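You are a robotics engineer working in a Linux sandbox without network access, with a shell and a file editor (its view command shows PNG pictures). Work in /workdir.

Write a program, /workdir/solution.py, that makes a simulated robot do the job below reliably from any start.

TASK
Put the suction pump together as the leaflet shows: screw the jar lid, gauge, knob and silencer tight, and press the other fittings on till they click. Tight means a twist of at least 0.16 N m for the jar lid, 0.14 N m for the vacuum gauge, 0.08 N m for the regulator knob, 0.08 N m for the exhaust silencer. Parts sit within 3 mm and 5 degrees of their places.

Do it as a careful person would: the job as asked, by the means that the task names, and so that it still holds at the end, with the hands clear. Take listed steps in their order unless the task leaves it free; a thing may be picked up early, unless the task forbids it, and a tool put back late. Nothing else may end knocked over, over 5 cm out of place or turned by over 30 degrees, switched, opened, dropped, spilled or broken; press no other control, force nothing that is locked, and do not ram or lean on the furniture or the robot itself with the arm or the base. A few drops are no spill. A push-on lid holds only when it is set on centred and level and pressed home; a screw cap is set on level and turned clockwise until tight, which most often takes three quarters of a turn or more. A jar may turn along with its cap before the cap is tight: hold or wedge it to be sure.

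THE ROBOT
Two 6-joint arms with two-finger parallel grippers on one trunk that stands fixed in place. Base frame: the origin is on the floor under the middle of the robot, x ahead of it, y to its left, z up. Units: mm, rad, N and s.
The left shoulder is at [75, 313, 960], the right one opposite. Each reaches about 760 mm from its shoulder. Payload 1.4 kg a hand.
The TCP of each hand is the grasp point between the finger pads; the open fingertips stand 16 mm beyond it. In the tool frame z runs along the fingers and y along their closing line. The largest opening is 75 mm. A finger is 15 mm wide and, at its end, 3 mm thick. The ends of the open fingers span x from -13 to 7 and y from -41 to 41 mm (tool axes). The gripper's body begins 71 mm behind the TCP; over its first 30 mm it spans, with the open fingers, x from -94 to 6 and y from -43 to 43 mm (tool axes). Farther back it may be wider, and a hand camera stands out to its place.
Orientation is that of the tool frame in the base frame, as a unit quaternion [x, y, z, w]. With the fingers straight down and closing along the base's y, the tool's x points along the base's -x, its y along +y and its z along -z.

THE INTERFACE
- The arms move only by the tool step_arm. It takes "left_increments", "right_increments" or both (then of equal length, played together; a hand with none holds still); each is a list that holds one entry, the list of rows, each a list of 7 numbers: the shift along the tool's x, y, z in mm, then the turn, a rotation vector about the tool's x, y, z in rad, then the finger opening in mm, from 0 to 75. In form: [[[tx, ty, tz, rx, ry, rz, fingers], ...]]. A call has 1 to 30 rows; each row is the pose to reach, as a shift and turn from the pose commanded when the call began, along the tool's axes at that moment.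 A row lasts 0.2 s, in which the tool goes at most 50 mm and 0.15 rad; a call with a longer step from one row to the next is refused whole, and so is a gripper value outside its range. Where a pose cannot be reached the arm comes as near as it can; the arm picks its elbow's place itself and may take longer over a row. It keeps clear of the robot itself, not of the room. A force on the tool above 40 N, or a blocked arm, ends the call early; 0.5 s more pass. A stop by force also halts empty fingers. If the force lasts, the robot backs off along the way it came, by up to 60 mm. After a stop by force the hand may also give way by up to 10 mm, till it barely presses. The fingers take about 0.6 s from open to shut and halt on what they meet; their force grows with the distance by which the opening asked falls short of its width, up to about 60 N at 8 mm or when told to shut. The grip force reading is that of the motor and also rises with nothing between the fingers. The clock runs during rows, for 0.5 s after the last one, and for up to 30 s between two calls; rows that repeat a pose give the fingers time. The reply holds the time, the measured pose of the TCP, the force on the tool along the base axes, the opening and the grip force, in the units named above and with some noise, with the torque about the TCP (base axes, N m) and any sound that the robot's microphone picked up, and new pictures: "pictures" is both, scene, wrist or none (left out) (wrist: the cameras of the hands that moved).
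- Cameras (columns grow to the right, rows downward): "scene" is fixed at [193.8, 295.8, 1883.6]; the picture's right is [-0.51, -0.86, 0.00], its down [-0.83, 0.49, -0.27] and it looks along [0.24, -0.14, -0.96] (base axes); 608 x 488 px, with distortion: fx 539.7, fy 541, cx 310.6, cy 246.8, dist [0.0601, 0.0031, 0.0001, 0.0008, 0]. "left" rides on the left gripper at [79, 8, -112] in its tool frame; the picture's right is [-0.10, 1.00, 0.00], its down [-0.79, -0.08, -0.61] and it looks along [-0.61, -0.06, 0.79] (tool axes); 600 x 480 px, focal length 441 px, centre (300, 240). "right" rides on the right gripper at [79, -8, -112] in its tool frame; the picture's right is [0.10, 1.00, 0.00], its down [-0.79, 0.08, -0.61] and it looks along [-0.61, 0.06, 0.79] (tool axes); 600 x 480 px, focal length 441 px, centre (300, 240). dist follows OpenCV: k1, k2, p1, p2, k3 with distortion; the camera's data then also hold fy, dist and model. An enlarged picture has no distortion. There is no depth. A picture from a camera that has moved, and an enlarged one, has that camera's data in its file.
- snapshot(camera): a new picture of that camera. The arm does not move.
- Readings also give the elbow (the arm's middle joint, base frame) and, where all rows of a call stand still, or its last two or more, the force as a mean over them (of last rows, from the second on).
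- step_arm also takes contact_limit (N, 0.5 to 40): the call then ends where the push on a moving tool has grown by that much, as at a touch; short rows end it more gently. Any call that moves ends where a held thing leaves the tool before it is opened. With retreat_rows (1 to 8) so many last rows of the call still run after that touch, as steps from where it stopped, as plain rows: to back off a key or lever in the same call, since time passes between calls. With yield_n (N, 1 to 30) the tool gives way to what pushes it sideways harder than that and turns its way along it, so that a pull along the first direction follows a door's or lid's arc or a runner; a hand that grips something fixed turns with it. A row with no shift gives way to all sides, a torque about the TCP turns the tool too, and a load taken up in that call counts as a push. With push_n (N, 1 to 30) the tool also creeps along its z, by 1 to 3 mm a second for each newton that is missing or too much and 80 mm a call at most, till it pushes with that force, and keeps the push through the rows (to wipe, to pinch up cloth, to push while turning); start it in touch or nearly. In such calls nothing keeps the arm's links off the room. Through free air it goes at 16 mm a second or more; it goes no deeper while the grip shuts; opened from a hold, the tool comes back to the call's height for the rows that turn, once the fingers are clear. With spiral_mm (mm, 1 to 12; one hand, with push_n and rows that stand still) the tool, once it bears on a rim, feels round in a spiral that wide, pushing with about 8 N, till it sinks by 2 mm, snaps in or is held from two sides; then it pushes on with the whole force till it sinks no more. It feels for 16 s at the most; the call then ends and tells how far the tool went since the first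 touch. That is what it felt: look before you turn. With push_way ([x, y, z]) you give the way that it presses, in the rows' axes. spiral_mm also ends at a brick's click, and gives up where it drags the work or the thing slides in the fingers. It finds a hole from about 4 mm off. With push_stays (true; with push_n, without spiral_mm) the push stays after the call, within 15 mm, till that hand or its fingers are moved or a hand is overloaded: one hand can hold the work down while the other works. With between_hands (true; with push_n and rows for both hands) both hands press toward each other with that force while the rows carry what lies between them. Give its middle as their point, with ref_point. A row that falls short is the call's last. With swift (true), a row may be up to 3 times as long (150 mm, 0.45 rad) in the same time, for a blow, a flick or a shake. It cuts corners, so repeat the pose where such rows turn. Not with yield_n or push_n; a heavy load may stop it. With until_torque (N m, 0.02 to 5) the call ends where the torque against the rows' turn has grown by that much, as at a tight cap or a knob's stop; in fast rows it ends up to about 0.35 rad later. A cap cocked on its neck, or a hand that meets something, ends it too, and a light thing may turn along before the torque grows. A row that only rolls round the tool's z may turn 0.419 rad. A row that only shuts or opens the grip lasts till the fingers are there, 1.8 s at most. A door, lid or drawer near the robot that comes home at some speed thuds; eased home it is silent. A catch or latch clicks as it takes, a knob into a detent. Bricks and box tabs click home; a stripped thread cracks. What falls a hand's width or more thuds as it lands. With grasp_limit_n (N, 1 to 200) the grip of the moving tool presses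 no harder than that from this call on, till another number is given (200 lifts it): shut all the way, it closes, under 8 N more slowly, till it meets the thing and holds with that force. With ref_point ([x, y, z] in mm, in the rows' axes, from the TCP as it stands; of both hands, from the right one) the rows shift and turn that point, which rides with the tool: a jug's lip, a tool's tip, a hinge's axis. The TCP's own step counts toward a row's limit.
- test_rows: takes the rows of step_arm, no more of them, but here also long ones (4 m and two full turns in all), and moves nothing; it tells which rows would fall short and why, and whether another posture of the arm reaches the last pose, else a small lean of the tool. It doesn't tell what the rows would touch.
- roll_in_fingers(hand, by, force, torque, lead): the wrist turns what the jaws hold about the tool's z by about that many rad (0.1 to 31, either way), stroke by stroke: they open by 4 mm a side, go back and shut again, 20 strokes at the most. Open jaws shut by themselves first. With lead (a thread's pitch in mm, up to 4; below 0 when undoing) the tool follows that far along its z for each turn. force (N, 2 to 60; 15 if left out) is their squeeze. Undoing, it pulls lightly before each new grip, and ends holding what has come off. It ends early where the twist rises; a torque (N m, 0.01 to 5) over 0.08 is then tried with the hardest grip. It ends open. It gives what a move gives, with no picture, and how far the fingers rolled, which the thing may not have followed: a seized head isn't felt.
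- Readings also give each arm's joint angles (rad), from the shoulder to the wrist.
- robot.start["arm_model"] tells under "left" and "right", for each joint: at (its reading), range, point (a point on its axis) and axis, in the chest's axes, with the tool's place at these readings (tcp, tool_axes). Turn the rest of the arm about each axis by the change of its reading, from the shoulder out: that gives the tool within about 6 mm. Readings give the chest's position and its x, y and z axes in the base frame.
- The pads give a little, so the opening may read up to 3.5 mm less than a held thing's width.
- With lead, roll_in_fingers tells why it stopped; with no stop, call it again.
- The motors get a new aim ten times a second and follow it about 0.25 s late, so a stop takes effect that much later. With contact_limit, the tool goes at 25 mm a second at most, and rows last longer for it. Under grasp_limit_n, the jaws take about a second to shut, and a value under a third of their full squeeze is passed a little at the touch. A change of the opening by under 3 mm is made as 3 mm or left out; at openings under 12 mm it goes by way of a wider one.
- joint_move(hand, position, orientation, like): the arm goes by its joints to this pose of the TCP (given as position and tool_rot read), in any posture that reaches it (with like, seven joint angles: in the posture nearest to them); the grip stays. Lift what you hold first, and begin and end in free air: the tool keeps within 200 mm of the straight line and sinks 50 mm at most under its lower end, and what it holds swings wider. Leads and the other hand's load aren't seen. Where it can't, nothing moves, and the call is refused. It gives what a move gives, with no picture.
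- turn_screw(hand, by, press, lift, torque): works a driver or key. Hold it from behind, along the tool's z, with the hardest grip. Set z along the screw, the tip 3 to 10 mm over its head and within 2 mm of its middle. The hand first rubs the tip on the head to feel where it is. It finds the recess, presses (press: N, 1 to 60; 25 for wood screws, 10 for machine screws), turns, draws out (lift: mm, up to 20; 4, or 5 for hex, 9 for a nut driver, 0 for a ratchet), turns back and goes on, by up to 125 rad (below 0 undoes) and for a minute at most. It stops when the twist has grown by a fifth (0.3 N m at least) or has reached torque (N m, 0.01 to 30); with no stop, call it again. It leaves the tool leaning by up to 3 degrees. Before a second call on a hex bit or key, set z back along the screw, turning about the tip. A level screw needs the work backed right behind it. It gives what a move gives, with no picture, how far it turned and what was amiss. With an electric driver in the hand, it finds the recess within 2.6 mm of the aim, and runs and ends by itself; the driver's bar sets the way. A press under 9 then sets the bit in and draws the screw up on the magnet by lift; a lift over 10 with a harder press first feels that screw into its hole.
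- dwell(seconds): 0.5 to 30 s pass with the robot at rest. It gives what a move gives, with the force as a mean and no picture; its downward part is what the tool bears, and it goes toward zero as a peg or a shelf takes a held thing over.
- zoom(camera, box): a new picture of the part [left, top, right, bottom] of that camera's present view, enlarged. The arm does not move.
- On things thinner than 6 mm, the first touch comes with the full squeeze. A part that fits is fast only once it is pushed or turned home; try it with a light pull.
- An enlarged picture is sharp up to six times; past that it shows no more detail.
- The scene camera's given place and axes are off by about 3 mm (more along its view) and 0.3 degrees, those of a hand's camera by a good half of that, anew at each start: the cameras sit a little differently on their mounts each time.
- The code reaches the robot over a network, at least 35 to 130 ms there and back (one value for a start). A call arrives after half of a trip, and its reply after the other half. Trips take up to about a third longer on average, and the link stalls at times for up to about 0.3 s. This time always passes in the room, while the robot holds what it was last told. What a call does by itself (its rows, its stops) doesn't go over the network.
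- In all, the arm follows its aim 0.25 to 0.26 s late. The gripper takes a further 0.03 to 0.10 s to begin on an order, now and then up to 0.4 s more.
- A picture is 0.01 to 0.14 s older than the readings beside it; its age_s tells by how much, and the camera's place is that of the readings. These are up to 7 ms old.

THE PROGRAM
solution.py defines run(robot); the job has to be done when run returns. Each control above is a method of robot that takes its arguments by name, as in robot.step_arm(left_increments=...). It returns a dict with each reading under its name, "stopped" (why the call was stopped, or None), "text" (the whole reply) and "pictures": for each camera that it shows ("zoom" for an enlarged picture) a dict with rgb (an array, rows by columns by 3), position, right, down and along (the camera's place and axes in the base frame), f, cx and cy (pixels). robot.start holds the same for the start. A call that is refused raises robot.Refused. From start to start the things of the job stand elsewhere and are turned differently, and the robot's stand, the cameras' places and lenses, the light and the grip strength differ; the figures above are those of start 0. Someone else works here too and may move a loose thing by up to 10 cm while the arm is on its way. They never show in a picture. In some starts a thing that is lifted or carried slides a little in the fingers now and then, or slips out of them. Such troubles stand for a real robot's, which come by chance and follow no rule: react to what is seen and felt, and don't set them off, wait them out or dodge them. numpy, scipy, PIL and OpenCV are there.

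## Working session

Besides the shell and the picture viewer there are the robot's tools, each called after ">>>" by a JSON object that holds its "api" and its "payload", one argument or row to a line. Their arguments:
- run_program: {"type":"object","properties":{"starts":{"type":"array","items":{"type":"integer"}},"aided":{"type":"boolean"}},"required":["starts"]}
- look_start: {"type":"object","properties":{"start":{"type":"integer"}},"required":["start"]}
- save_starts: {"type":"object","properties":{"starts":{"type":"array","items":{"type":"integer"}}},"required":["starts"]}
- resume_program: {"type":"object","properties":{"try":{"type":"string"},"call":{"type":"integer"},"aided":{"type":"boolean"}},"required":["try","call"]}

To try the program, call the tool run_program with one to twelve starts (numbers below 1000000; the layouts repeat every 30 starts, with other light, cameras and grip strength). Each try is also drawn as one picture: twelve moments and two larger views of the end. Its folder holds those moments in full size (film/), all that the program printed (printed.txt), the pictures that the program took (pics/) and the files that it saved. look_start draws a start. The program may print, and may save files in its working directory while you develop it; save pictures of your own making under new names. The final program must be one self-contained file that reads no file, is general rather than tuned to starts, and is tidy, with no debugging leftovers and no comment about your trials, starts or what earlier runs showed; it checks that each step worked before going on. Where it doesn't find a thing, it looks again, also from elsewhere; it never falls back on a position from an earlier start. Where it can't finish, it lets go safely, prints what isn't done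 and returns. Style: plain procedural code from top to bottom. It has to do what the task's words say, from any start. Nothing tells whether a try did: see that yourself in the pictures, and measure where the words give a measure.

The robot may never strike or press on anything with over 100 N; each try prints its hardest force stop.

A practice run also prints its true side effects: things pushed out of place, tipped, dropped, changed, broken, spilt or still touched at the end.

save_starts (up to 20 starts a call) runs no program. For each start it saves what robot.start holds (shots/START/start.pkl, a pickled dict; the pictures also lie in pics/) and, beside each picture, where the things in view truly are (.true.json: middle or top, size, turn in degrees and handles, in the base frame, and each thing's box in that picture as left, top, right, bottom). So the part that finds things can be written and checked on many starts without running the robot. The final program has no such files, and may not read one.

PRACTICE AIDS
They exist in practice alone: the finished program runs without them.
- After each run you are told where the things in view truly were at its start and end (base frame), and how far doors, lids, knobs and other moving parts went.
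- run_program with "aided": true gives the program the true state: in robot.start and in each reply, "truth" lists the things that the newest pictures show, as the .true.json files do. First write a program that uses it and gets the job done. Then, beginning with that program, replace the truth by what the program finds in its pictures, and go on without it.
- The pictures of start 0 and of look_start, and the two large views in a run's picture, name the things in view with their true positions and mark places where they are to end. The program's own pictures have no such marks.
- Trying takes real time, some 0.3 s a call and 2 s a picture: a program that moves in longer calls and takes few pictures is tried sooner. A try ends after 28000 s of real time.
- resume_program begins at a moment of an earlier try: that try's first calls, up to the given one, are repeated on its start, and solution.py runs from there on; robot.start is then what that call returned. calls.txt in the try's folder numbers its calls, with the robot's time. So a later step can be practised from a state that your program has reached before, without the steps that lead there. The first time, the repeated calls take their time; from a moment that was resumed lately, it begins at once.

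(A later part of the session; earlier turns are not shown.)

```bash
cd /workdir && cat src/c2_fallen.py src/d_motion.py
```

```text
# ---------------------------------------------------------------- searching for what has fallen


def strangeness(view, name):
    """The view, with the depth of known things and with where each colour of a lost part shows instead of theirs."""
    features = colour_features(cv2.GaussianBlur(view["image"], (0, 0), 1.2))
    rows, columns = features.shape[:2]
    uv = np.stack(np.meshgrid(np.arange(1.5, columns, 4), np.arange(1.5, rows, 4)), -1)
    rays = np.c_[(uv.reshape(-1, 2) - view["c"]) / view["f"], np.ones(uv[..., 0].size)]
    depth, known = (np.kron(layer.reshape(uv.shape[:2]), np.ones((4, 4), int))[:rows, :columns]
                    for layer in cast(solids_in(view), rays)[:2])
    usual = np.max([likeness(features, colour, 0.008) * cv2.dilate(np.uint8(known == colour), np.ones((5, 5)))
                    for colour in np.unique(known)], 0)
    printed = (known == WHITE) & (unclaimed(view, set(world["things"]) - {"leaflet"}) == 0)
    layers = {}
    for colour in set(SHAPES[name]["colour"]):
        own = likeness(features, colour, 0.008)
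        layers[colour] = (own / (own + usual + 0.2) - 0.42) * (view["clear"] & ~printed)
    return {**view, "strange": layers, "depth": depth.astype(np.float32)}


def showing(view, layer, points):
    """The values of a layer for points in the camera frame; 0 for those behind known things."""
    uv = project(view, points)
    return sample(layer, uv) * (points[..., 2] < sample(view["depth"], uv) + 3)


def open_views(views, point, radius):
    """The nearest views in which a good share of what is round a point is not hidden."""
    around = point + 0.5 * radius * np.vstack([np.eye(3), -np.eye(3)[:2], np.zeros(3)])
    seen = [(view, apply(inverse(camera_pose(view)), around)) for view in views]
    seen = [(view, length(inside[-1]) / share) for view, inside in seen
            for share in [showing(view, view["clear"], inside).mean()] if share > 0.3]
    return [view for view, _ in sorted(seen, key=lambda item: item[1])[:4]]


def strange_spots(name, views):
    """The points in the room at which the views agree best on a lost part's colours."""
    radius = SHAPES[name]["radius"]
    cells = np.stack(np.meshgrid(np.arange(130, 900, 6), np.arange(-620, 760, 6), TABLE_Z + np.arange(4, 220, 6)), -1)
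    inside = work_area(cells[:, :, 0], 130)
    points, total, count = cells[inside].reshape(-1, 3), 0, 0
    for view in views:
        layer = np.max([view["strange"][colour] for colour in KINDS[name]["colours"]], 0)
        vote = showing(view, layer, apply(inverse(camera_pose(view)), points))
        total, count = total + vote, count + (vote != 0)
    votes = np.zeros(cells.shape[:3])
    votes[inside] = ((total - 0.3) / (count + 1)).reshape(-1, cells.shape[2])
    votes = gaussian_filter(np.maximum(votes + 0.1, 0) ** 2, 0.5 + radius / 80)
    points, spots = cells.reshape(-1, 3)[np.argsort(-votes, axis=None)[:20000]], []
    gaps = clearance(np.c_[points, np.zeros(len(points))][:, None], most=200)
    points = points[(gaps > 0) & (gaps < 2 * radius)]
    while len(points) and len(spots) < 8:
        spots.append(points[0])
        points = points[np.linalg.norm(points - points[0], axis=1) > radius + 10]
    return spots


def skin_of(name, count=120):
    """Points spread evenly over a part's skin and counted from its middle, with their normals and colours."""
    solid = SHAPES[name]
    a, b, c, d = np.swapaxes(solid["quads"], 0, 1)
    areas = np.cumsum(np.linalg.norm(np.cross(c - a, d - b), axis=1))
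    faces = np.searchsorted(areas, (np.arange(count) + 0.5) / count * areas[-1])
    u, v = world["random"].uniform(size=(2, count, 1))
    points = (1 - v) * ((1 - u) * a[faces] + u * b[faces]) + v * ((1 - u) * d[faces] + u * c[faces])
    return points - solid["middle"], solid["normals"][faces], solid["colour"][faces]


def resemblance(skin, poses, views):
    """For each pose of a skin, how well its colours show; less if it would sink into things or float over them."""
    points, normals, colours = skin
    total = 0
    for view in views:
        T = inverse(camera_pose(view)) @ poses
        inside = apply(T, points)
        facing = np.maximum(-(unit(inside) * (normals @ np.swapaxes(T[:, :3, :3], 1, 2))).sum(-1), 0)
        for colour, layer in view["strange"].items():
            total += (showing(view, layer, inside[:, colours == colour]) * facing[:, colours == colour]).sum(1)
    gaps = clearance(carried(poses, np.c_[points, np.zeros(len(points))][::3]), most=20)
    return 4 * total / len(points) / (len(views) + 1) - 0.01 * np.maximum(np.abs(gaps - 3) - 5, 0)


def poses_at(name, spot, views, count=16, brood=30):
    """A few unlike poses in which a part may lie at a spot: the best of many random ones, bred on by ever smaller steps."""
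    random, solid, skin = world["random"], SHAPES[name], skin_of(name)
    R = Rotation.from_quat(random.normal(size=(2400, 4))).as_matrix()
    inward = random.choice(skin[0], len(R)) * random.uniform(0.5, 1, (len(R), 1))
    poses = pose(R, spot - (R @ inward[..., None])[..., 0])
    poses = poses[np.argsort(-resemblance(skin, poses, views))[:count]]
    for scale in np.geomspace(1, 0.15, 10):
        steps = scale * random.normal(size=(count, brood, 6)) * np.linspace(0, 1, brood)[:, None]
        R = Rotation.from_rotvec(0.5 * steps[..., 3:].reshape(-1, 3)).as_matrix().reshape(count, brood, 3, 3)
        trials = pose(R @ poses[:, None, :3, :3], poses[:, None, :3, 3] + steps[..., :3] * (4 + solid["radius"] / 5))
        scores = resemblance(skin, trials.reshape(-1, 4, 4), views).reshape(count, brood)
        poses, scores = trials[np.arange(count), scores.argmax(1)], scores.max(1)
    kept = []
    for k in np.argsort(-scores):
        if scores[k] > 0.03 and all(length(poses[k][:3, 2] - other[:3, 2]) > 0.4 for other in kept):
            kept.append(poses[k])
    return [T @ pose(None, -solid["middle"]) for T in kept[:3]]


def tumbled_fit(name, T, views):
    """Fits a part that may lie anyhow from pose T. Returns its merit, how well it fits, in how many views, and its pose."""
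    put(name, T)
    near = open_views(views, middle_of(name), SHAPES[name]["radius"])
    share, count = fit(copies(near), {name: TUMBLED}, WIDE[1:], steady=True)[name]
    T = world["things"].pop(name)["pose"]
    sunk = max(-4 - clearance(part_balls(name, T)), 0)
    share = share * count / (count + 10) - 0.015 * sunk
    return {"merit": share - 0.3 / max(len(near), 1) ** 2, "share": share, "views": len(near), "pose": T}


def find_fallen(name, views):
    """Searches views for a part that may lie anyhow. Notes where it is, or else where a closer look is worth while."""
    poses = [world["things"].pop(name)["pose"]] if find(name, views) else []
    views, solid = [strangeness(view, name) for view in views], SHAPES[name]
    for spot in strange_spots(name, views):
        poses += poses_at(name, spot, open_views(views, spot, solid["radius"]))
    if not poses:
        return
    best = max((tumbled_fit(name, T, views) for T in poses), key=lambda trial: trial["merit"])
    turns = [rot_z(spin) @ rot_x(flip) for spin in np.arange(0, KINDS[name]["period"] or 1, np.pi / 2) for flip in (0, np.pi)]
    trials = [tumbled_fit(name, best["pose"] @ pose(R, solid["middle"] - R @ solid["middle"]), views) for R in turns]
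    best = max([best] + trials, key=lambda trial: trial["merit"])
    if best["views"] > 2 and best["share"] > 0.28:
        put(name, best["pose"])
    elif best["share"] > 0.22:
        world["lost"][name] = apply(best["pose"], solid["middle"])

# ---------------------------------------------------------------- reach and clearance

TRUNK = np.array([block(165, 435, 790, 890), drum(145, 0, 880), drum(60, 880, 1900), drum(65, 880, 990, 60, 300),
                  drum(65, 880, 990, 60, -300)])


class Setback(Exception):
    """A step didn't go as planned."""


def attempt(what, step, *arguments):
    """Runs a step, and tells of a setback in it. Returns whether there was none."""
    try:
        step(*arguments)
    except (Setback, world["robot"].Refused) as setback:
        print(f"{what}: {setback}")
        return False
    return True


def true_joints(hand):
    return arms[hand]["q"] + joint_error(arms[hand])


def joints_at(hand, T):
    """The true joint angles for a tool pose or a stack of them."""
    return joints_for(hand, inverse(root_error(hand)) @ T)


def joint_room(hand, q):
    """How far true joint angles stay from the limits and from a stretched elbow; negative if out of reach."""
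    read = q - arms[hand]["calibration"][OFFSET]
    room = np.minimum(read - JOINT_LOW, JOINT_HIGH - read).min(-1)
    return np.nan_to_num(np.minimum(room, (read[..., 2] - 0.53) / 2) - 0.03, nan=-1)


def finger_balls():
    """Balls (x, y, z, radius) that fill the finger on the +y side when the hand is shut."""
    sections, balls = np.array(FINGER), []
    for z in (14.5, 11, 7, 2, -4, -11, -19, -28, -38, -49, -58):
        front, back, inner, outer = (np.interp(z, sections[:, 0], sections[:, k]) for k in (1, 2, 3, 4))
        r = max((outer - inner) / 2 + 0.3, 1.5)
        count = int((front - back - 2 * r) / (4 + r)) + 2
        balls += [(x, inner + r, z, r) for x in np.linspace(back + r - 2, front - r, count)]
    return np.array(balls)


FINGER_BALLS = finger_balls()
BODY_BALLS = np.array([(x, y, -79, 14) for x in np.linspace(-88, -5, 5) for y in np.linspace(-32, 32, 4)]
                      + [(-44, 0, z, 34) for z in (-112, -140, -166)] + [(x, 0, -118, 16) for x in (0, 22, 44, 62)]
                      + [(86, y, -121, 21) for y in (-7, 7)], float)


def hand_balls(opening):
    finger = FINGER_BALLS + (0, opening / 2, 0, 0)
    return np.vstack([finger, finger * (1, -1, 1, 1), BODY_BALLS])


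def part_balls(name, T):
    """Points on the skin of a part at pose T, as balls of no size."""
    solid = SHAPES[name]
    skin = np.vstack([solid["a"] + (solid["b"] - solid["a"]) * share for share in np.linspace(0, 1, 10)])
    skin = skin[np.unique(np.rint(skin / max(5, solid["radius"] / 6)), axis=0, return_index=True)[1]]
    return np.c_[apply(T, skin), np.zeros(len(skin))]


def carried(T, balls):
    points = apply(T, balls[:, :3])
    return np.concatenate([points, np.broadcast_to(balls[:, 3:], points.shape[:-1] + (1,))], -1)


def arm_balls(hand, q, at_tool):
    """Balls that fill an arm and the given balls at its tool, for true joint angles or a stack of them."""
    T, hinges, axes = chain(hand, q)
    centres = [hinges[..., k, :] + (hinges[..., k + 1, :] - hinges[..., k, :]) * share
               for k, shares in ((1, (0.5, 0.75, 1)), (2, (0.2, 0.4, 0.6, 0.8, 1))) for share in shares]
    centres += [hinges[..., 4, :] + axes[..., 4, :] * side for side in (-45, 60)]
    links = apply(root_error(hand), np.stack(centres, -2))
    links = np.concatenate([links, np.full(links.shape[:-1] + (1,), 45.0)], -1)
    return np.concatenate([links, carried(root_error(hand) @ T, at_tool)], -2)


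def bulk_distance(bulk, points):
    beyond = np.abs(points[..., None, :] - bulk[:, :3]) - bulk[:, 3:6]
    x, y, z = beyond[..., 0] + bulk[:, 6], beyond[..., 1] + bulk[:, 6], beyond[..., 2]
    flat = np.hypot(np.maximum(x, 0), np.maximum(y, 0)) + np.minimum(np.maximum(x, y), 0) - bulk[:, 6]
    return (np.hypot(np.maximum(flat, 0), np.maximum(z, 0)) + np.minimum(np.maximum(flat, z), 0)).min(-1)


def gap_to(balls, name, T, most=60.0):
    """The least distance of each set of balls from a thing at pose T, or most if that is less."""
    solid = SHAPES[name]
    local = apply(inverse(T), balls[..., :3])
    near = (np.abs(local - solid["middle"]) < solid["corners"].max(0) - solid["middle"] + most + balls[..., 3:]).all(-1)
    gaps = np.full(near.shape, float(most))
    gaps[near] = bulk_distance(solid["bulk"], local[near]) - balls[near][:, 3]
    return np.minimum(gaps.min(-1), most)


def clearance(balls, without=(), most=60.0):
    """The least distance of each set of balls from the table, the wall on its left and the things on it."""
    gaps = np.minimum((np.minimum(balls[..., 2] - TABLE_Z, world["wall"] - balls[..., 1]) - balls[..., 3]).min(-1), most)
    for name in world["things"]:
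        if name not in without and parent_of(name) not in HANDS:
            gaps = np.minimum(gaps, gap_to(balls, name, pose_of(name), most))
    return gaps


def trunk_gap(balls):
    """How far an arm's balls keep from the robot's trunk, from the forearm on."""
    return (bulk_distance(TRUNK, balls[..., 4::2, :3]) - balls[..., 4::2, 3]).min(-1)


def gap_between(balls, others):
    squares = (balls[..., :3] ** 2).sum(-1)[..., None] + (others[:, :3] ** 2).sum(-1) - 2 * balls[..., :3] @ others[:, :3].T
    return (np.sqrt(np.maximum(squares, 0)) - balls[..., 3:] - others[:, 3]).min((-1, -2))


def held_by(hand):
    return next((name for name in world["things"] if parent_of(name) == hand), None)


def lose(name):
    """Forgets a part that is no longer where it was, but for the place to look first."""
    world["lost"][name] = middle_of(name)
    del world["things"][name]


def laden_balls(hand):
    """The hand as it is, with what it holds."""
    name, balls = held_by(hand), hand_balls(arms[hand]["opening"])
    return np.vstack([balls, part_balls(name, world["things"][name]["pose"])]) if name else balls


def arm_clearance(hand, q):
    """Each posture's distance from things, from the trunk and from the other arm."""
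    balls = arm_balls(hand, q, laden_balls(hand))
    other = arm_balls(OTHER[hand], true_joints(OTHER[hand]), laden_balls(OTHER[hand])[::2])
    unseen = (balls[..., 2] - balls[..., 3]).min(-1) - world["unseen top"]
    return np.minimum.reduce([clearance(balls), gap_between(balls, other), trunk_gap(balls) + 15, unseen])


# ---------------------------------------------------------------- moving the arms

STIFFNESS = np.array([80.0, 80, 80, 10, 10, 10])
# How far a joint trails its command through friction, and how much that and its droop grow with the weight's lever.
FRICTION = np.array([0.0065, 0.009, 0.0085, 0.012, 0.0115, 0.012])
BINDING = np.array([0, 0.068, 0.024, 0.028, 0.12, 0])
DROOP = np.array([0, 0.022, 0.008, 0.014, 0.095, 0])
BACK_AND_ON = np.array([[-1], [1]])
DRAG = np.array([0.3, 0.3, 0.3, 0.75, 0.75, 0.75])
SWEEP = np.array([20, 20, 16, 9, 7, 5])
PARKED = np.array([-0.9, -0.15, 1.8, 1.4, np.pi / 2, 0.0])


def take_in(reply):
    for hand, arm in arms.items():
        q = np.delete(reply[hand + "_joint angles"], 2)
        levers = jacobian(hand, q)[:3]
        q += levers.T @ np.linalg.solve(levers @ levers.T + 4e4 * np.eye(3), reply[hand + "_position"] - forward(hand, q)[:3, 3])
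        arm["lag"] = np.clip(arm["lag"] + (q - arm.get("q", q)) / 0.004, -1, 1)
        arm.update(q=q, levers=weight_levers(hand, q), opening=reply[hand + "_opening"],
                   force=np.array(reply.get(hand + "_mean force", reply[hand + "_wrist_force"])))
    world["heard"] += " ".join(line for line in reply["text"].splitlines() if line.startswith("heard"))
    return reply


def rest_here(hand):
    """Makes the arm's present pose its commanded one."""
    arm = arms[hand]
    q = np.clip(arm["q"], JOINT_LOW + 0.01, JOINT_HIGH - 0.01)
    T = forward(hand, q)
    arm.update(command=q, push=np.zeros(3))
    try:
        take_in(world["robot"].joint_move(hand=hand, position=T[:3, 3].tolist(), like=np.insert(q, 2, 0).tolist(),
                                          orientation=Rotation.from_matrix(T[:3, :3]).as_quat().tolist()))
    except world["robot"].Refused as refusal:
        print(f"The {hand} arm keeps its last command: {refusal}")


def strides(hand, path):
    """The size of each step between joint vectors: the tool's shift in mm, or what its or a joint's turn is worth."""
    T = forward(hand, path)
    turns = rot_vector(T[1:, :3, :3] @ np.swapaxes(T[:-1, :3, :3], 1, 2))
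    return np.maximum.reduce([np.linalg.norm(np.diff(T[:, :3, 3], axis=0), axis=1), 310 * np.linalg.norm(turns, axis=1),
                              200 * np.abs(np.diff(path, axis=0)).max(1)])


def drive(hand, commands, opening=None, **options):
    """Sends the motors through joint commands, one row each unless a step is too long; half-way the opening may change.

    Returns whether a torque limit among the options ended the move.
    """
    arm = arms[hand]
    path = np.vstack([arm["command"], np.clip(commands, JOINT_LOW + (0, 0, 0.3, 0, 0, 0) + 0.005, JOINT_HIGH - 0.005)])
    counts = (strides(hand, path) / (115 if options.get("swift") else 45)).astype(int) + 1
    path = np.vstack([np.linspace(a, b, n + 1)[1:] for a, b, n in zip(path, path[1:], counts)])
    grips = np.full(len(path), float(arm["grip"]))
    if opening is not None:
        arm["grip"] = grips[len(path) // 2:] = opening
    for piece in np.array_split(np.arange(len(path)), (len(path) + 29) // 30):
        steps = inverse(forward(hand, arm["command"])) @ forward(hand, path[piece])
        rows = np.c_[steps[:, :3, 3], rot_vector(steps[:, :3, :3]), grips[piece]]
        reply = take_in(world["robot"].step_arm(**{hand + "_increments": [rows.tolist()]}, **options))
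        arm["command"], stopped = path[piece[-1]], reply["stopped"]
        if stopped:
            for each in HANDS:
                rest_here(each)
            if "left the tool" in stopped and held_by(hand):
                lose(held_by(hand))
            if "torque" not in stopped:
                raise Setback(f"the {hand} arm was {stopped}")
            return True
        if held_by(hand) and arm["opening"] < arm["hold"]["width"] / 2 - 1:
            lose(held_by(hand))
            raise Setback("it has slipped out of the fingers")
        if "out of reach" in reply["text"]:
            rest_here(hand)
            break
    return False


def friction(hand, q):
    """How far each joint's command has to lead in order to turn it back, and on."""
    levers = weight_levers(hand, q)
    levers[1] -= 0.6 * levers[2]
    return arms[hand]["friction"] + BACK_AND_ON * BINDING * np.abs(levers) - DROOP * levers


def holding(hand, q, lead=0):
    """The command under which an arm at q keeps up its push and is about to turn each joint back (-1) or on (1)."""
    back, on = friction(hand, q)
    load = jacobian(hand, q + joint_error(arms[hand]), PAD)[:3].T @ arms[hand]["push"] / 1000 / STIFFNESS
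    return q + load + (on + back) / 2 + (on - back) / 2 * lead


def commands_along(hand, path, pace, rest):
    """Commands that follow true joint angles at pace mm a row, leading each joint by its friction and drag."""
    arm = arms[hand]
    if joint_room(hand, path).min() < -0.15:
        raise Setback(f"the way is out of the {hand} arm's reach")
    path = np.vstack([arm["q"], path - joint_error(arm)])
    path = np.vstack([path[0]] + [np.linspace(a, b, 7)[1:] for a, b in zip(path, path[1:])])
    clock = np.r_[0, np.cumsum(strides(hand, path) / pace + 1e-9)]
    speed = np.r_[0.5, np.ones(int(clock[-1])), 0.6, 0.2]
    times = np.r_[0, np.cumsum(speed)] / speed.sum() * clock[-1]
    path = np.stack([np.interp(times, clock, column) for column in path.T], 1)
    rates = np.gradient(np.vstack([path, path[-1]]), axis=0)
    lead, commands = np.zeros(6), []
    for k in range(1, len(path)):
        lead = np.clip(lead + (path[k] - path[k - 1]) / 0.002, -1, 1)
        commands.append(holding(hand, path[k], lead) + DRAG * rates[k])
    arm["lead"] = lead
    return commands + [holding(hand, path[-1], lead)] * rest


def glide(hand, poses, pace=12.0, rest=1):
    """Moves the tool along straight lines through the poses."""
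    path, here = [], tool_pose(arms[hand])
    for T in poses:
        step = difference(T, here)
        count = int(max(length(step[:3]) / 8, length(step[3:]) / 0.05)) + 1
        path += [nudged(here, step * (k + 1) / count) for k in range(count)]
        here = T
    drive(hand, commands_along(hand, joints_at(hand, np.array(path)), pace, rest))


def is_free(hand, a, b, ends):
    """Whether the way from one posture to another keeps its margin, or near a route's ends as clear as these are."""
    path = np.linspace(a, b, int(np.abs(b - a) @ SWEEP) + 3)
    for part in (path[1::5], path):
        places = forward(hand, part)[:, :3, 3]
        needed = [np.minimum(margin, gap - 2 + margin / 140 * np.linalg.norm(places - end, axis=1)) for end, gap, margin in ends]
        if (arm_clearance(hand, part) < np.min(needed, 0)).any():
            return False
    return not held_by(hand) or places[:, 0].min() > min(260, *(end[0] - 10 for end, *_ in ends))


def route(hand, goal, margin=28):
    """Joint waypoints to a goal, from two trees of free ways that grow about the straight one until they meet."""
    start, random = true_joints(hand), world["random"]
    ends = [(forward(hand, q)[:3, 3], min(arm_clearance(hand, q), margin), margin) for q in (start, goal)]
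    if is_free(hand, start, goal, ends):
        return [goal]
    trees = [[[start]], [[goal]]]
    for count in range(1200):
        aside = random.normal(size=6) * (0.4, 0.4, 0.5, 0.6, 0.5, 0.4) - (0, 0.4, 0, 0, 0, 0)
        aim = np.clip(start + (goal - start) * random.uniform() + (0.1 + count / 700) * aside, JOINT_LOW + 0.12, JOINT_HIGH - 0.12)
        ways = [min(tree, key=lambda way: np.abs(way[-1] - aim) @ SWEEP) for tree in trees]
        grown, other = ways[count % 2], ways[1 - count % 2]
        via = grown[-1] + (aim - grown[-1]) * random.uniform(0.2, 1)
        if joint_room(hand, via) > 0 and is_free(hand, grown[-1], via, ends):
            trees[count % 2].append(grown + [via])
            if is_free(hand, via, other[-1], ends):
                return shortened(hand, ways[0] + [via] + ways[1][::-1], ends)
    if margin > 7:
        return route(hand, goal, margin / 2)
    raise Setback(f"no free way for the {hand} arm")


def shortened(hand, way, ends):
    """The waypoints after the first that can't be left out."""
    if len(way) == 1:
        return []
    farthest = next(k for k in range(len(way) - 1, 0, -1) if k == 1 or is_free(hand, way[0], way[k], ends))
    return [way[farthest]] + shortened(hand, way[farthest:], ends)


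def travel(hand, goal, opening=None, rest=2):
    """Brings an arm to true joint angles round what is in the way, and learns its friction from where it stops."""
    arm = arms[hand]
    arm["opening"] = max(arm["opening"], opening or 0)
    path = np.array(route(hand, goal))
    arm["error"] = np.zeros(6)
    drive(hand, commands_along(hand, path, 38, rest), opening)
    if np.abs(true_joints(hand) - goal).max() > 0.1:
        raise Setback(f"the {hand} arm didn't get where it was sent")
    surprise = np.clip(arm["command"] - arm["q"] - friction(hand, arm["q"]), -0.012, 0.012)
    arm["friction"] += 0.05 * rest * (arm["lead"] == BACK_AND_ON) * surprise


def set_grip(hand, opening, force=200):
    arms[hand]["grip"] = opening
    drive(hand, [arms[hand]["command"]], grasp_limit_n=force)


def snap(hand):
    return make_view(hand, world["robot"].snapshot(camera=hand)["pictures"][hand])


def begin(robot):
    world.update(robot=robot, things={}, fitted=[], lost={}, doubted={}, change=None, heard="", wall=630, random=np.random.default_rng(0))
    world["unseen top"] = TABLE_Z + 160
    for hand in HANDS:
        arms[hand] = {"hand": hand, "calibration": np.zeros(len(CALIBRATION_SPREAD)), "gain": np.ones(3, np.float32),
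                      "error": np.zeros(6), "lag": np.zeros(6), "friction": BACK_AND_ON * FRICTION, "grip": 75}
    take_in(robot.start)
    for hand in HANDS:
        rest_here(hand)
```

```bash
cd /workdir && cat src/e_survey.py src/h_main.py
```

```text
# ---------------------------------------------------------------- looking round

# Places of the left hand (x, y, z; yaw, lean and side tilt in degrees) from which its camera scans the table.
SCAN = ((350, 340, 1040, -70, -10, 20), (350, 470, 1040, -50, -10, 20), (350, 530, 1040, -50, -20, 20),
        (500, 450, 1010, -50, -10, 20), (570, 280, 1000, -80, -10, 20), (350, 110, 1030, -100, -20, 20),
        (260, 120, 1000, -30, 0, 0), (330, 200, 1060, -15, 20, 0), (240, 150, 1000, -10, 0, 0), (370, 120, 1010, 30, 0, -10),
        (470, 130, 980, 20, 10, -10), (500, 430, 1010, 70, 10, -10), (340, 370, 1040, 110, -10, -10), (450, 450, 1010, 0, 15, 0))
SEARCH_ORDER = ("ball", "gasket", "lid", "knob", "wand", "silencer", "elbow", "pipe", "jar", "holster", "cage", "gauge", "filter",
                "handle")


def scan(hand):
    """Pictures of the table from high up; the right arm mirrors the left one."""
    views = []
    for *place, yaw, lean, side in SCAN:
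        R = rot_z(np.radians(yaw)) @ rot_y(-np.radians(lean)) @ rot_x(np.radians(side)) @ DOWN
        travel(hand, joints_for("left", pose(R, place)), 75)
        views.append(snap(hand))
    travel(hand, PARKED, rest=0)
    balance_colours(hand, views)
    return views


def calibrate_roughly(hand, views):
    """Sets the wrist's offsets so that the trays' colour falls on the same places in all of a hand's views."""
    cells = np.stack(np.meshgrid(np.arange(150, 750, 9), np.arange(-560, 720, 9), [TABLE_Z + 8]), -1).reshape(-1, 3)
    layers = [np.where(likeness(colour_features(view["image"]), TEAL, 0.02) > 0.5, 1, -1) * view["clear"] for view in views]

    def discord(offsets):
        arms[hand]["calibration"][3:6] = offsets
        votes = np.array([sample(layer, project(view, apply(inverse(camera_pose(view)), cells)))
                          for view, layer in zip(views, layers)])
        ayes, noes = (votes > 0).sum(0), (votes < 0).sum(0)
        return (ayes * noes).sum() / (ayes * (ayes + noes - 1) + 1e-3).sum() + offsets @ offsets

    discord(minimize(discord, np.zeros(3), method="Nelder-Mead",
                     options={"initial_simplex": 0.06 * np.eye(4, 3) - 0.015, "xatol": 0.002, "fatol": 1}).x)


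def find_leaflet(views):
    """Notes where the leaflet stands facing the robot, going by the fine detail of its print."""
    face = np.stack(np.meshgrid(np.linspace(-203, 203, 22), [0], np.linspace(8, 300, 9)), -1)[0]
    face = apply(pose(rot_x(-0.61), (0, -94, TABLE_Z)), face)
    xs, ys = np.arange(300, 1300, 10), np.arange(-600, 800, 10)
    cells, votes = np.stack(np.meshgrid(xs, ys, face[0, :, 2], indexing="ij"), -1), []
    for view in views:
        shade = np.log(view["image"].mean(2) + 12)
        printed = (np.abs(shade - cv2.GaussianBlur(shade, (0, 0), 2)) > 0.025) & (shade > 3.9)
        layer = np.minimum(2 * cv2.GaussianBlur(printed.astype(np.float32), (0, 0), 6), 1) - 0.5
        votes.append(sample(layer * unclaimed(view, ()), project(view, apply(inverse(camera_pose(view)), cells))))
    votes = (np.sum(votes, 0) - 0.2) / (np.count_nonzero(votes, 0) + 1)
    trials = []
    for yaw in np.radians(np.arange(-120, -59, 3)):
        steps = np.rint(face @ rot_z(yaw).T / 10).astype(int)
        scores = sum(np.roll(votes[..., k], -step[:2], (0, 1)) for column in steps for k, step in enumerate(column))
        i, j = np.unravel_index(scores.argmax(), scores.shape)
        trials.append((scores.max(), pose(rot_z(yaw), (xs[i], ys[j], TABLE_Z))))
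    score, T = max(trials, key=lambda trial: trial[0])
    if score > 0:
        put("leaflet", T)
        fit(copies(views), {"leaflet": STANDING}, WIDE, steady=True)


def find_pump(views):
    """Finds the pump and calibrates the arms on it. Returns whether the pictures bear that out."""
    rough = {hand: arms[hand]["calibration"].copy() for hand in HANDS}
    for T in guesses("pump", views)[:3]:
        put("pump", T)
        if fit(copies(views), {"pump": STANDING}, WIDEST, calibrate=True)["pump"][0] > KINDS["pump"]["proof"]:
            return True
        for hand in HANDS:
            arms[hand]["calibration"] = rough[hand].copy()
    return False


def find_landmarks(views):
    """Finds the pump and the trays, and calibrates the arms on them. Returns whether the pictures bear that out."""
    world["things"].clear()
    trays = guesses("jar tray", views) if find_pump(views) else []
    trays = trays[:1] + [T for T in trays if length(T[:3, 3] - trays[0][:3, 3]) > 250][:1]
    if len(trays) < 2:
        return False
    for name, T in zip(TRAYS, trays):
        best_of(name, [T], views, STANDING, WIDEST[:5])
        best_of(name, [pose_of(name) @ pose(rot_z(yaw)) for yaw in (0, np.pi / 2)], views, STANDING, WIDEST[:5])
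    support = fit(views, dict.fromkeys(LANDMARKS, STANDING), WIDE[1:], calibrate=True)
    tell_trays_apart(views)
    return all(support[name][0] > KINDS[name]["proof"] for name in LANDMARKS)


def tell_trays_apart(views):
    """Settles which tray is which, and which way round each lies, by where their sockets show."""
    places = [world["things"].pop(name)["pose"] for name in TRAYS]
    best = {}
    for k, T in enumerate(places):
        for name in TRAYS:
            trials = []
            for turned in (T, T @ pose(rot_z(np.pi))):
                put(name, turned)
                share, count = fit(copies(best_views(views, T[:3, 3], 8)), {name: FIXED}, (1,), steady=True)[name]
                trials.append(((share - 0.25) * count, turned))
            best[name, k] = max(trials, key=lambda trial: trial[0])
            del world["things"][name]
    order = max(((0, 1), (1, 0)), key=lambda order: sum(best[key][0] for key in zip(TRAYS, order)))
    for name, k in zip(TRAYS, order):
        put(name, best[name, k][1])


def viewpoint(hand, point, distances, cost):
    """The cheapest free posture in which a hand's camera sees a point past the fingers, or None."""
    yaw, lean, side, distance = world["random"].uniform((-2, -0.5, -0.6, distances[0]), (2, 0.9, 0.6, distances[1]), (1500, 4)).T
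    offset = point - shoulder(hand)
    R = rot_z(np.arctan2(offset[1], offset[0]) + yaw) @ rot_y(-lean) @ rot_x(side) @ DOWN
    sight = R @ (-0.4, 0, 0.917)
    q = joints_at(hand, pose(R, point - sight * distance[:, None] - R @ mount(hand)[:3, 3]))
    usable = np.flatnonzero((joint_room(hand, q) > 0.04) & (sight[:, 2] < -0.4))
    for k in usable[np.argsort(cost(q[usable], sight[usable]))][:80]:
        line = np.c_[point - sight[k] * np.arange(50, distance[k], 10)[:, None]]
        if arm_clearance(hand, q[k]) > 32 and clearance(np.c_[line, np.zeros(len(line))]) > 8:
            return q[k]
    return None


def look_from_elsewhere(hand, point, views, opening, distances=(200, 380)):
    """Adds a picture of a point, taken in a posture unlike those of the views so far."""
    earlier = np.array([view["q"] for view in views if view["hand"] == hand] + [PARKED])

    def cost(q, sight):
        return 0.3 * np.linalg.norm(q - arms[hand]["q"], axis=1) - np.linalg.norm((q[:, None] - earlier) * (1, 1, 1, 2, 1.5, 0.5), axis=2).min(1)

    goal = viewpoint(hand, point, distances, cost)
    if goal is not None:
        travel(hand, goal, opening)
        views.append(snap(hand))


def survey():
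    """Calibrates the arms and finds the pump, the trays, the leaflet and the parts."""
    for hand in HANDS:
        travel(hand, PARKED, rest=0)
    views = []
    for hand in HANDS:
        own = scan(hand)
        calibrate_roughly(hand, own)
        views += own
    if not find_landmarks(views):
        raise Setback("the pump and the trays were not found")
    world["wall"] = pose_of("jar tray")[1, 3] + 290
    find_leaflet(views)
    found = [name for name in SEARCH_ORDER if find(name, views)]
    world["unseen top"] = TABLE_Z - 60
    for hand in HANDS:
        for opening in (50, 25, 0, 75):
            look_from_elsewhere(hand, middle_of("pump") + 45 * UP, views, opening)
        travel(hand, PARKED, rest=0)
    fit(views, {**dict.fromkeys(LANDMARKS, STANDING), **dict.fromkeys(found, RESTING)}, (6, 3, 1.6, 1, 1), calibrate=True)
    for name in SEARCH_ORDER:
        if name not in found:
            find(name, views)
    return views

# ---------------------------------------------------------------- the job

# What has to be in place before a part, besides the thing that it sits on.
AFTER = {"lid": ("ball", "gasket"), "pipe": ("lid", "filter")}


def check_ball(hand):
    """Looks down the cage for the ball."""
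    mouth = seat_poses("ball")[0][:3, 3]
    goal = viewpoint(hand, mouth, (180, 280), lambda q, sight: sight[:, 2] + 0.01 * np.linalg.norm(q - arms[hand]["q"], axis=1))
    if goal is None:
        raise Setback("the cage can't be looked into")
    travel(hand, goal)
    view = look(hand)
    uv = project(view, apply(inverse(camera_pose(view)), mouth + np.vstack([circle(r, 16) for r in (3, 6, 8)])))
    return (sample(colour_features(view["image"])[..., 0], uv) > 0.25).mean() > 0.08


def shows_on_seat(name, views):
    """Whether views show a part on its seat, and all the way down if neither a click nor a tight thread has told so."""
    noted, seat = dict(world["things"][name]), pose_of(name)
    share = best_of(name, [seat], views, SEATED, MEDIUM)
    miss = difference(pose_of(name), seat)
    world["things"][name] = noted
    return share > 0.25 and (JOBS[name]["way"] == "screw" or clicked() or (length(miss[:3]) < 3 and length(miss[3:]) < 0.06))


def inspect(name):
    """Pictures of a part on its seat from several sides; of the lid and the elbow they also tell how it is turned."""
    views = look_round(middle_of(name), (200, 320))
    settle(views, None)
    if name == "lid":
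        best_of(name, seat_poses(name), views, TURNING, NARROW)
        best_of(name, pose_of(name) @ pose(rot_z(np.array([-0.15, 0, 0.15]))), views, TURNING, NARROW * 4)
        put(name, pose(rot_z(heading(world["things"][name]["pose"])), JOBS[name]["at"]), JOBS[name]["on"])
    if name == "elbow":
        best_of(name, seat_poses(name), views, TURNING, MEDIUM)
    return views


def check_seat(hand, name):
    """Looks at a part that has been put on, from several sides if one won't do. Returns whether it sits as it should."""
    at_a_glance = name not in ("lid", "elbow", "wand") and shows_on_seat(name, [look(hand)])
    return at_a_glance or shows_on_seat(name, inspect(name))


def finish(name, hand):
    """Tightens, tamps or swivels a part that is on its seat if it needs that, and checks it."""
    if JOBS[name]["way"] == "screw":
        hand = tighten(name)
    if name == "gasket":
        hand = tamp(name)
    if not (check_ball(hand) if name == "ball" else check_seat(hand, name)):
        lose(name)
        raise Setback("it isn't on its seat")
    askew = heading(world["things"][name]["pose"])
    if name == "elbow" and abs(askew) > 0.05:
        swivel(name, askew)
    else:
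        world["fitted"].append(name)


def recover():
    """Brings both hands back into free air after a setback."""
    for hand in sorted(HANDS, key=lambda each: held_by(each) is not None):
        arm, name = arms[hand], held_by(hand)
        if arm["push"].any():
            bear(hand, 0)
        if not name and arm["grip"] < arm["opening"] - 3:
            set_grip(hand, min(arm["opening"] + 14, 75))
        if name and length(offset_of(name)) < JOBS[name]["entry"] + 10:
            lift(hand, 22)
        if arm_clearance(hand, true_joints(hand)) < 12:
            withdraw(hand)


def advance(name):
    """Takes a part one step further: finds it, picks it up, changes the grasp on it, puts it on or finishes it."""
    holder = parent_of(name)
    if "pump" in world["lost"]:
        search("pump")
    elif name not in world["things"] or name in world["lost"]:
        search(name)
    elif holder is None:
        pick(name)
    elif holder in HANDS:
        clear_away(OTHER[holder])
        seat = None if world["change"] else best_seat(holder, name)
        if seat is None:
            change_grasp(holder, name)
        else:
            put_on(holder, name, seat)
    else:
        finish(name, min(HANDS, key=lambda hand: length(pose_of(hand)[:3, 3] - middle_of(name))))


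def empty_hands():
    """Lays aside what the hands still hold."""
    for hand in HANDS * 3:
        if held_by(hand):
            attempt("making room", clear_away, OTHER[hand])
            if not attempt("laying aside", lay_aside, hand, held_by(hand)):
                attempt("backing off", recover)


def assemble(name):
    searches, world["doubted"] = 0, {}
    for _ in range(24):
        searches = 0 if name in world["things"] else searches + 1
        if name in world["fitted"] or searches > 2:
            return
        if not attempt(name, advance, name):
            attempt("backing off", recover)
            if name == "elbow":
                attempt("lid", inspect, "lid")
    empty_hands()


def run(robot):
    begin(robot)
    if attempt("looking round", survey) or attempt("looking round again", survey):
        for _ in range(5):
            plan = None if all_seats_in_reach() else plan_towing()
            if not plan:
                break
            if not attempt("pump", tow_pump, *plan):
                attempt("backing off", recover)
            attempt("pump", search, "pump")
        for name in PARTS * 2:
            if all(other in ["pump"] + world["fitted"] for other in (JOBS[name]["on"], *AFTER.get(name, ()))):
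                assemble(name)
    for hand in HANDS:
        attempt("parking", clear_away, hand)
    missing = [name for name in PARTS if name not in world["fitted"]]
    print("Not fitted: " + ", ".join(missing) if missing else "The pump is assembled.")
```

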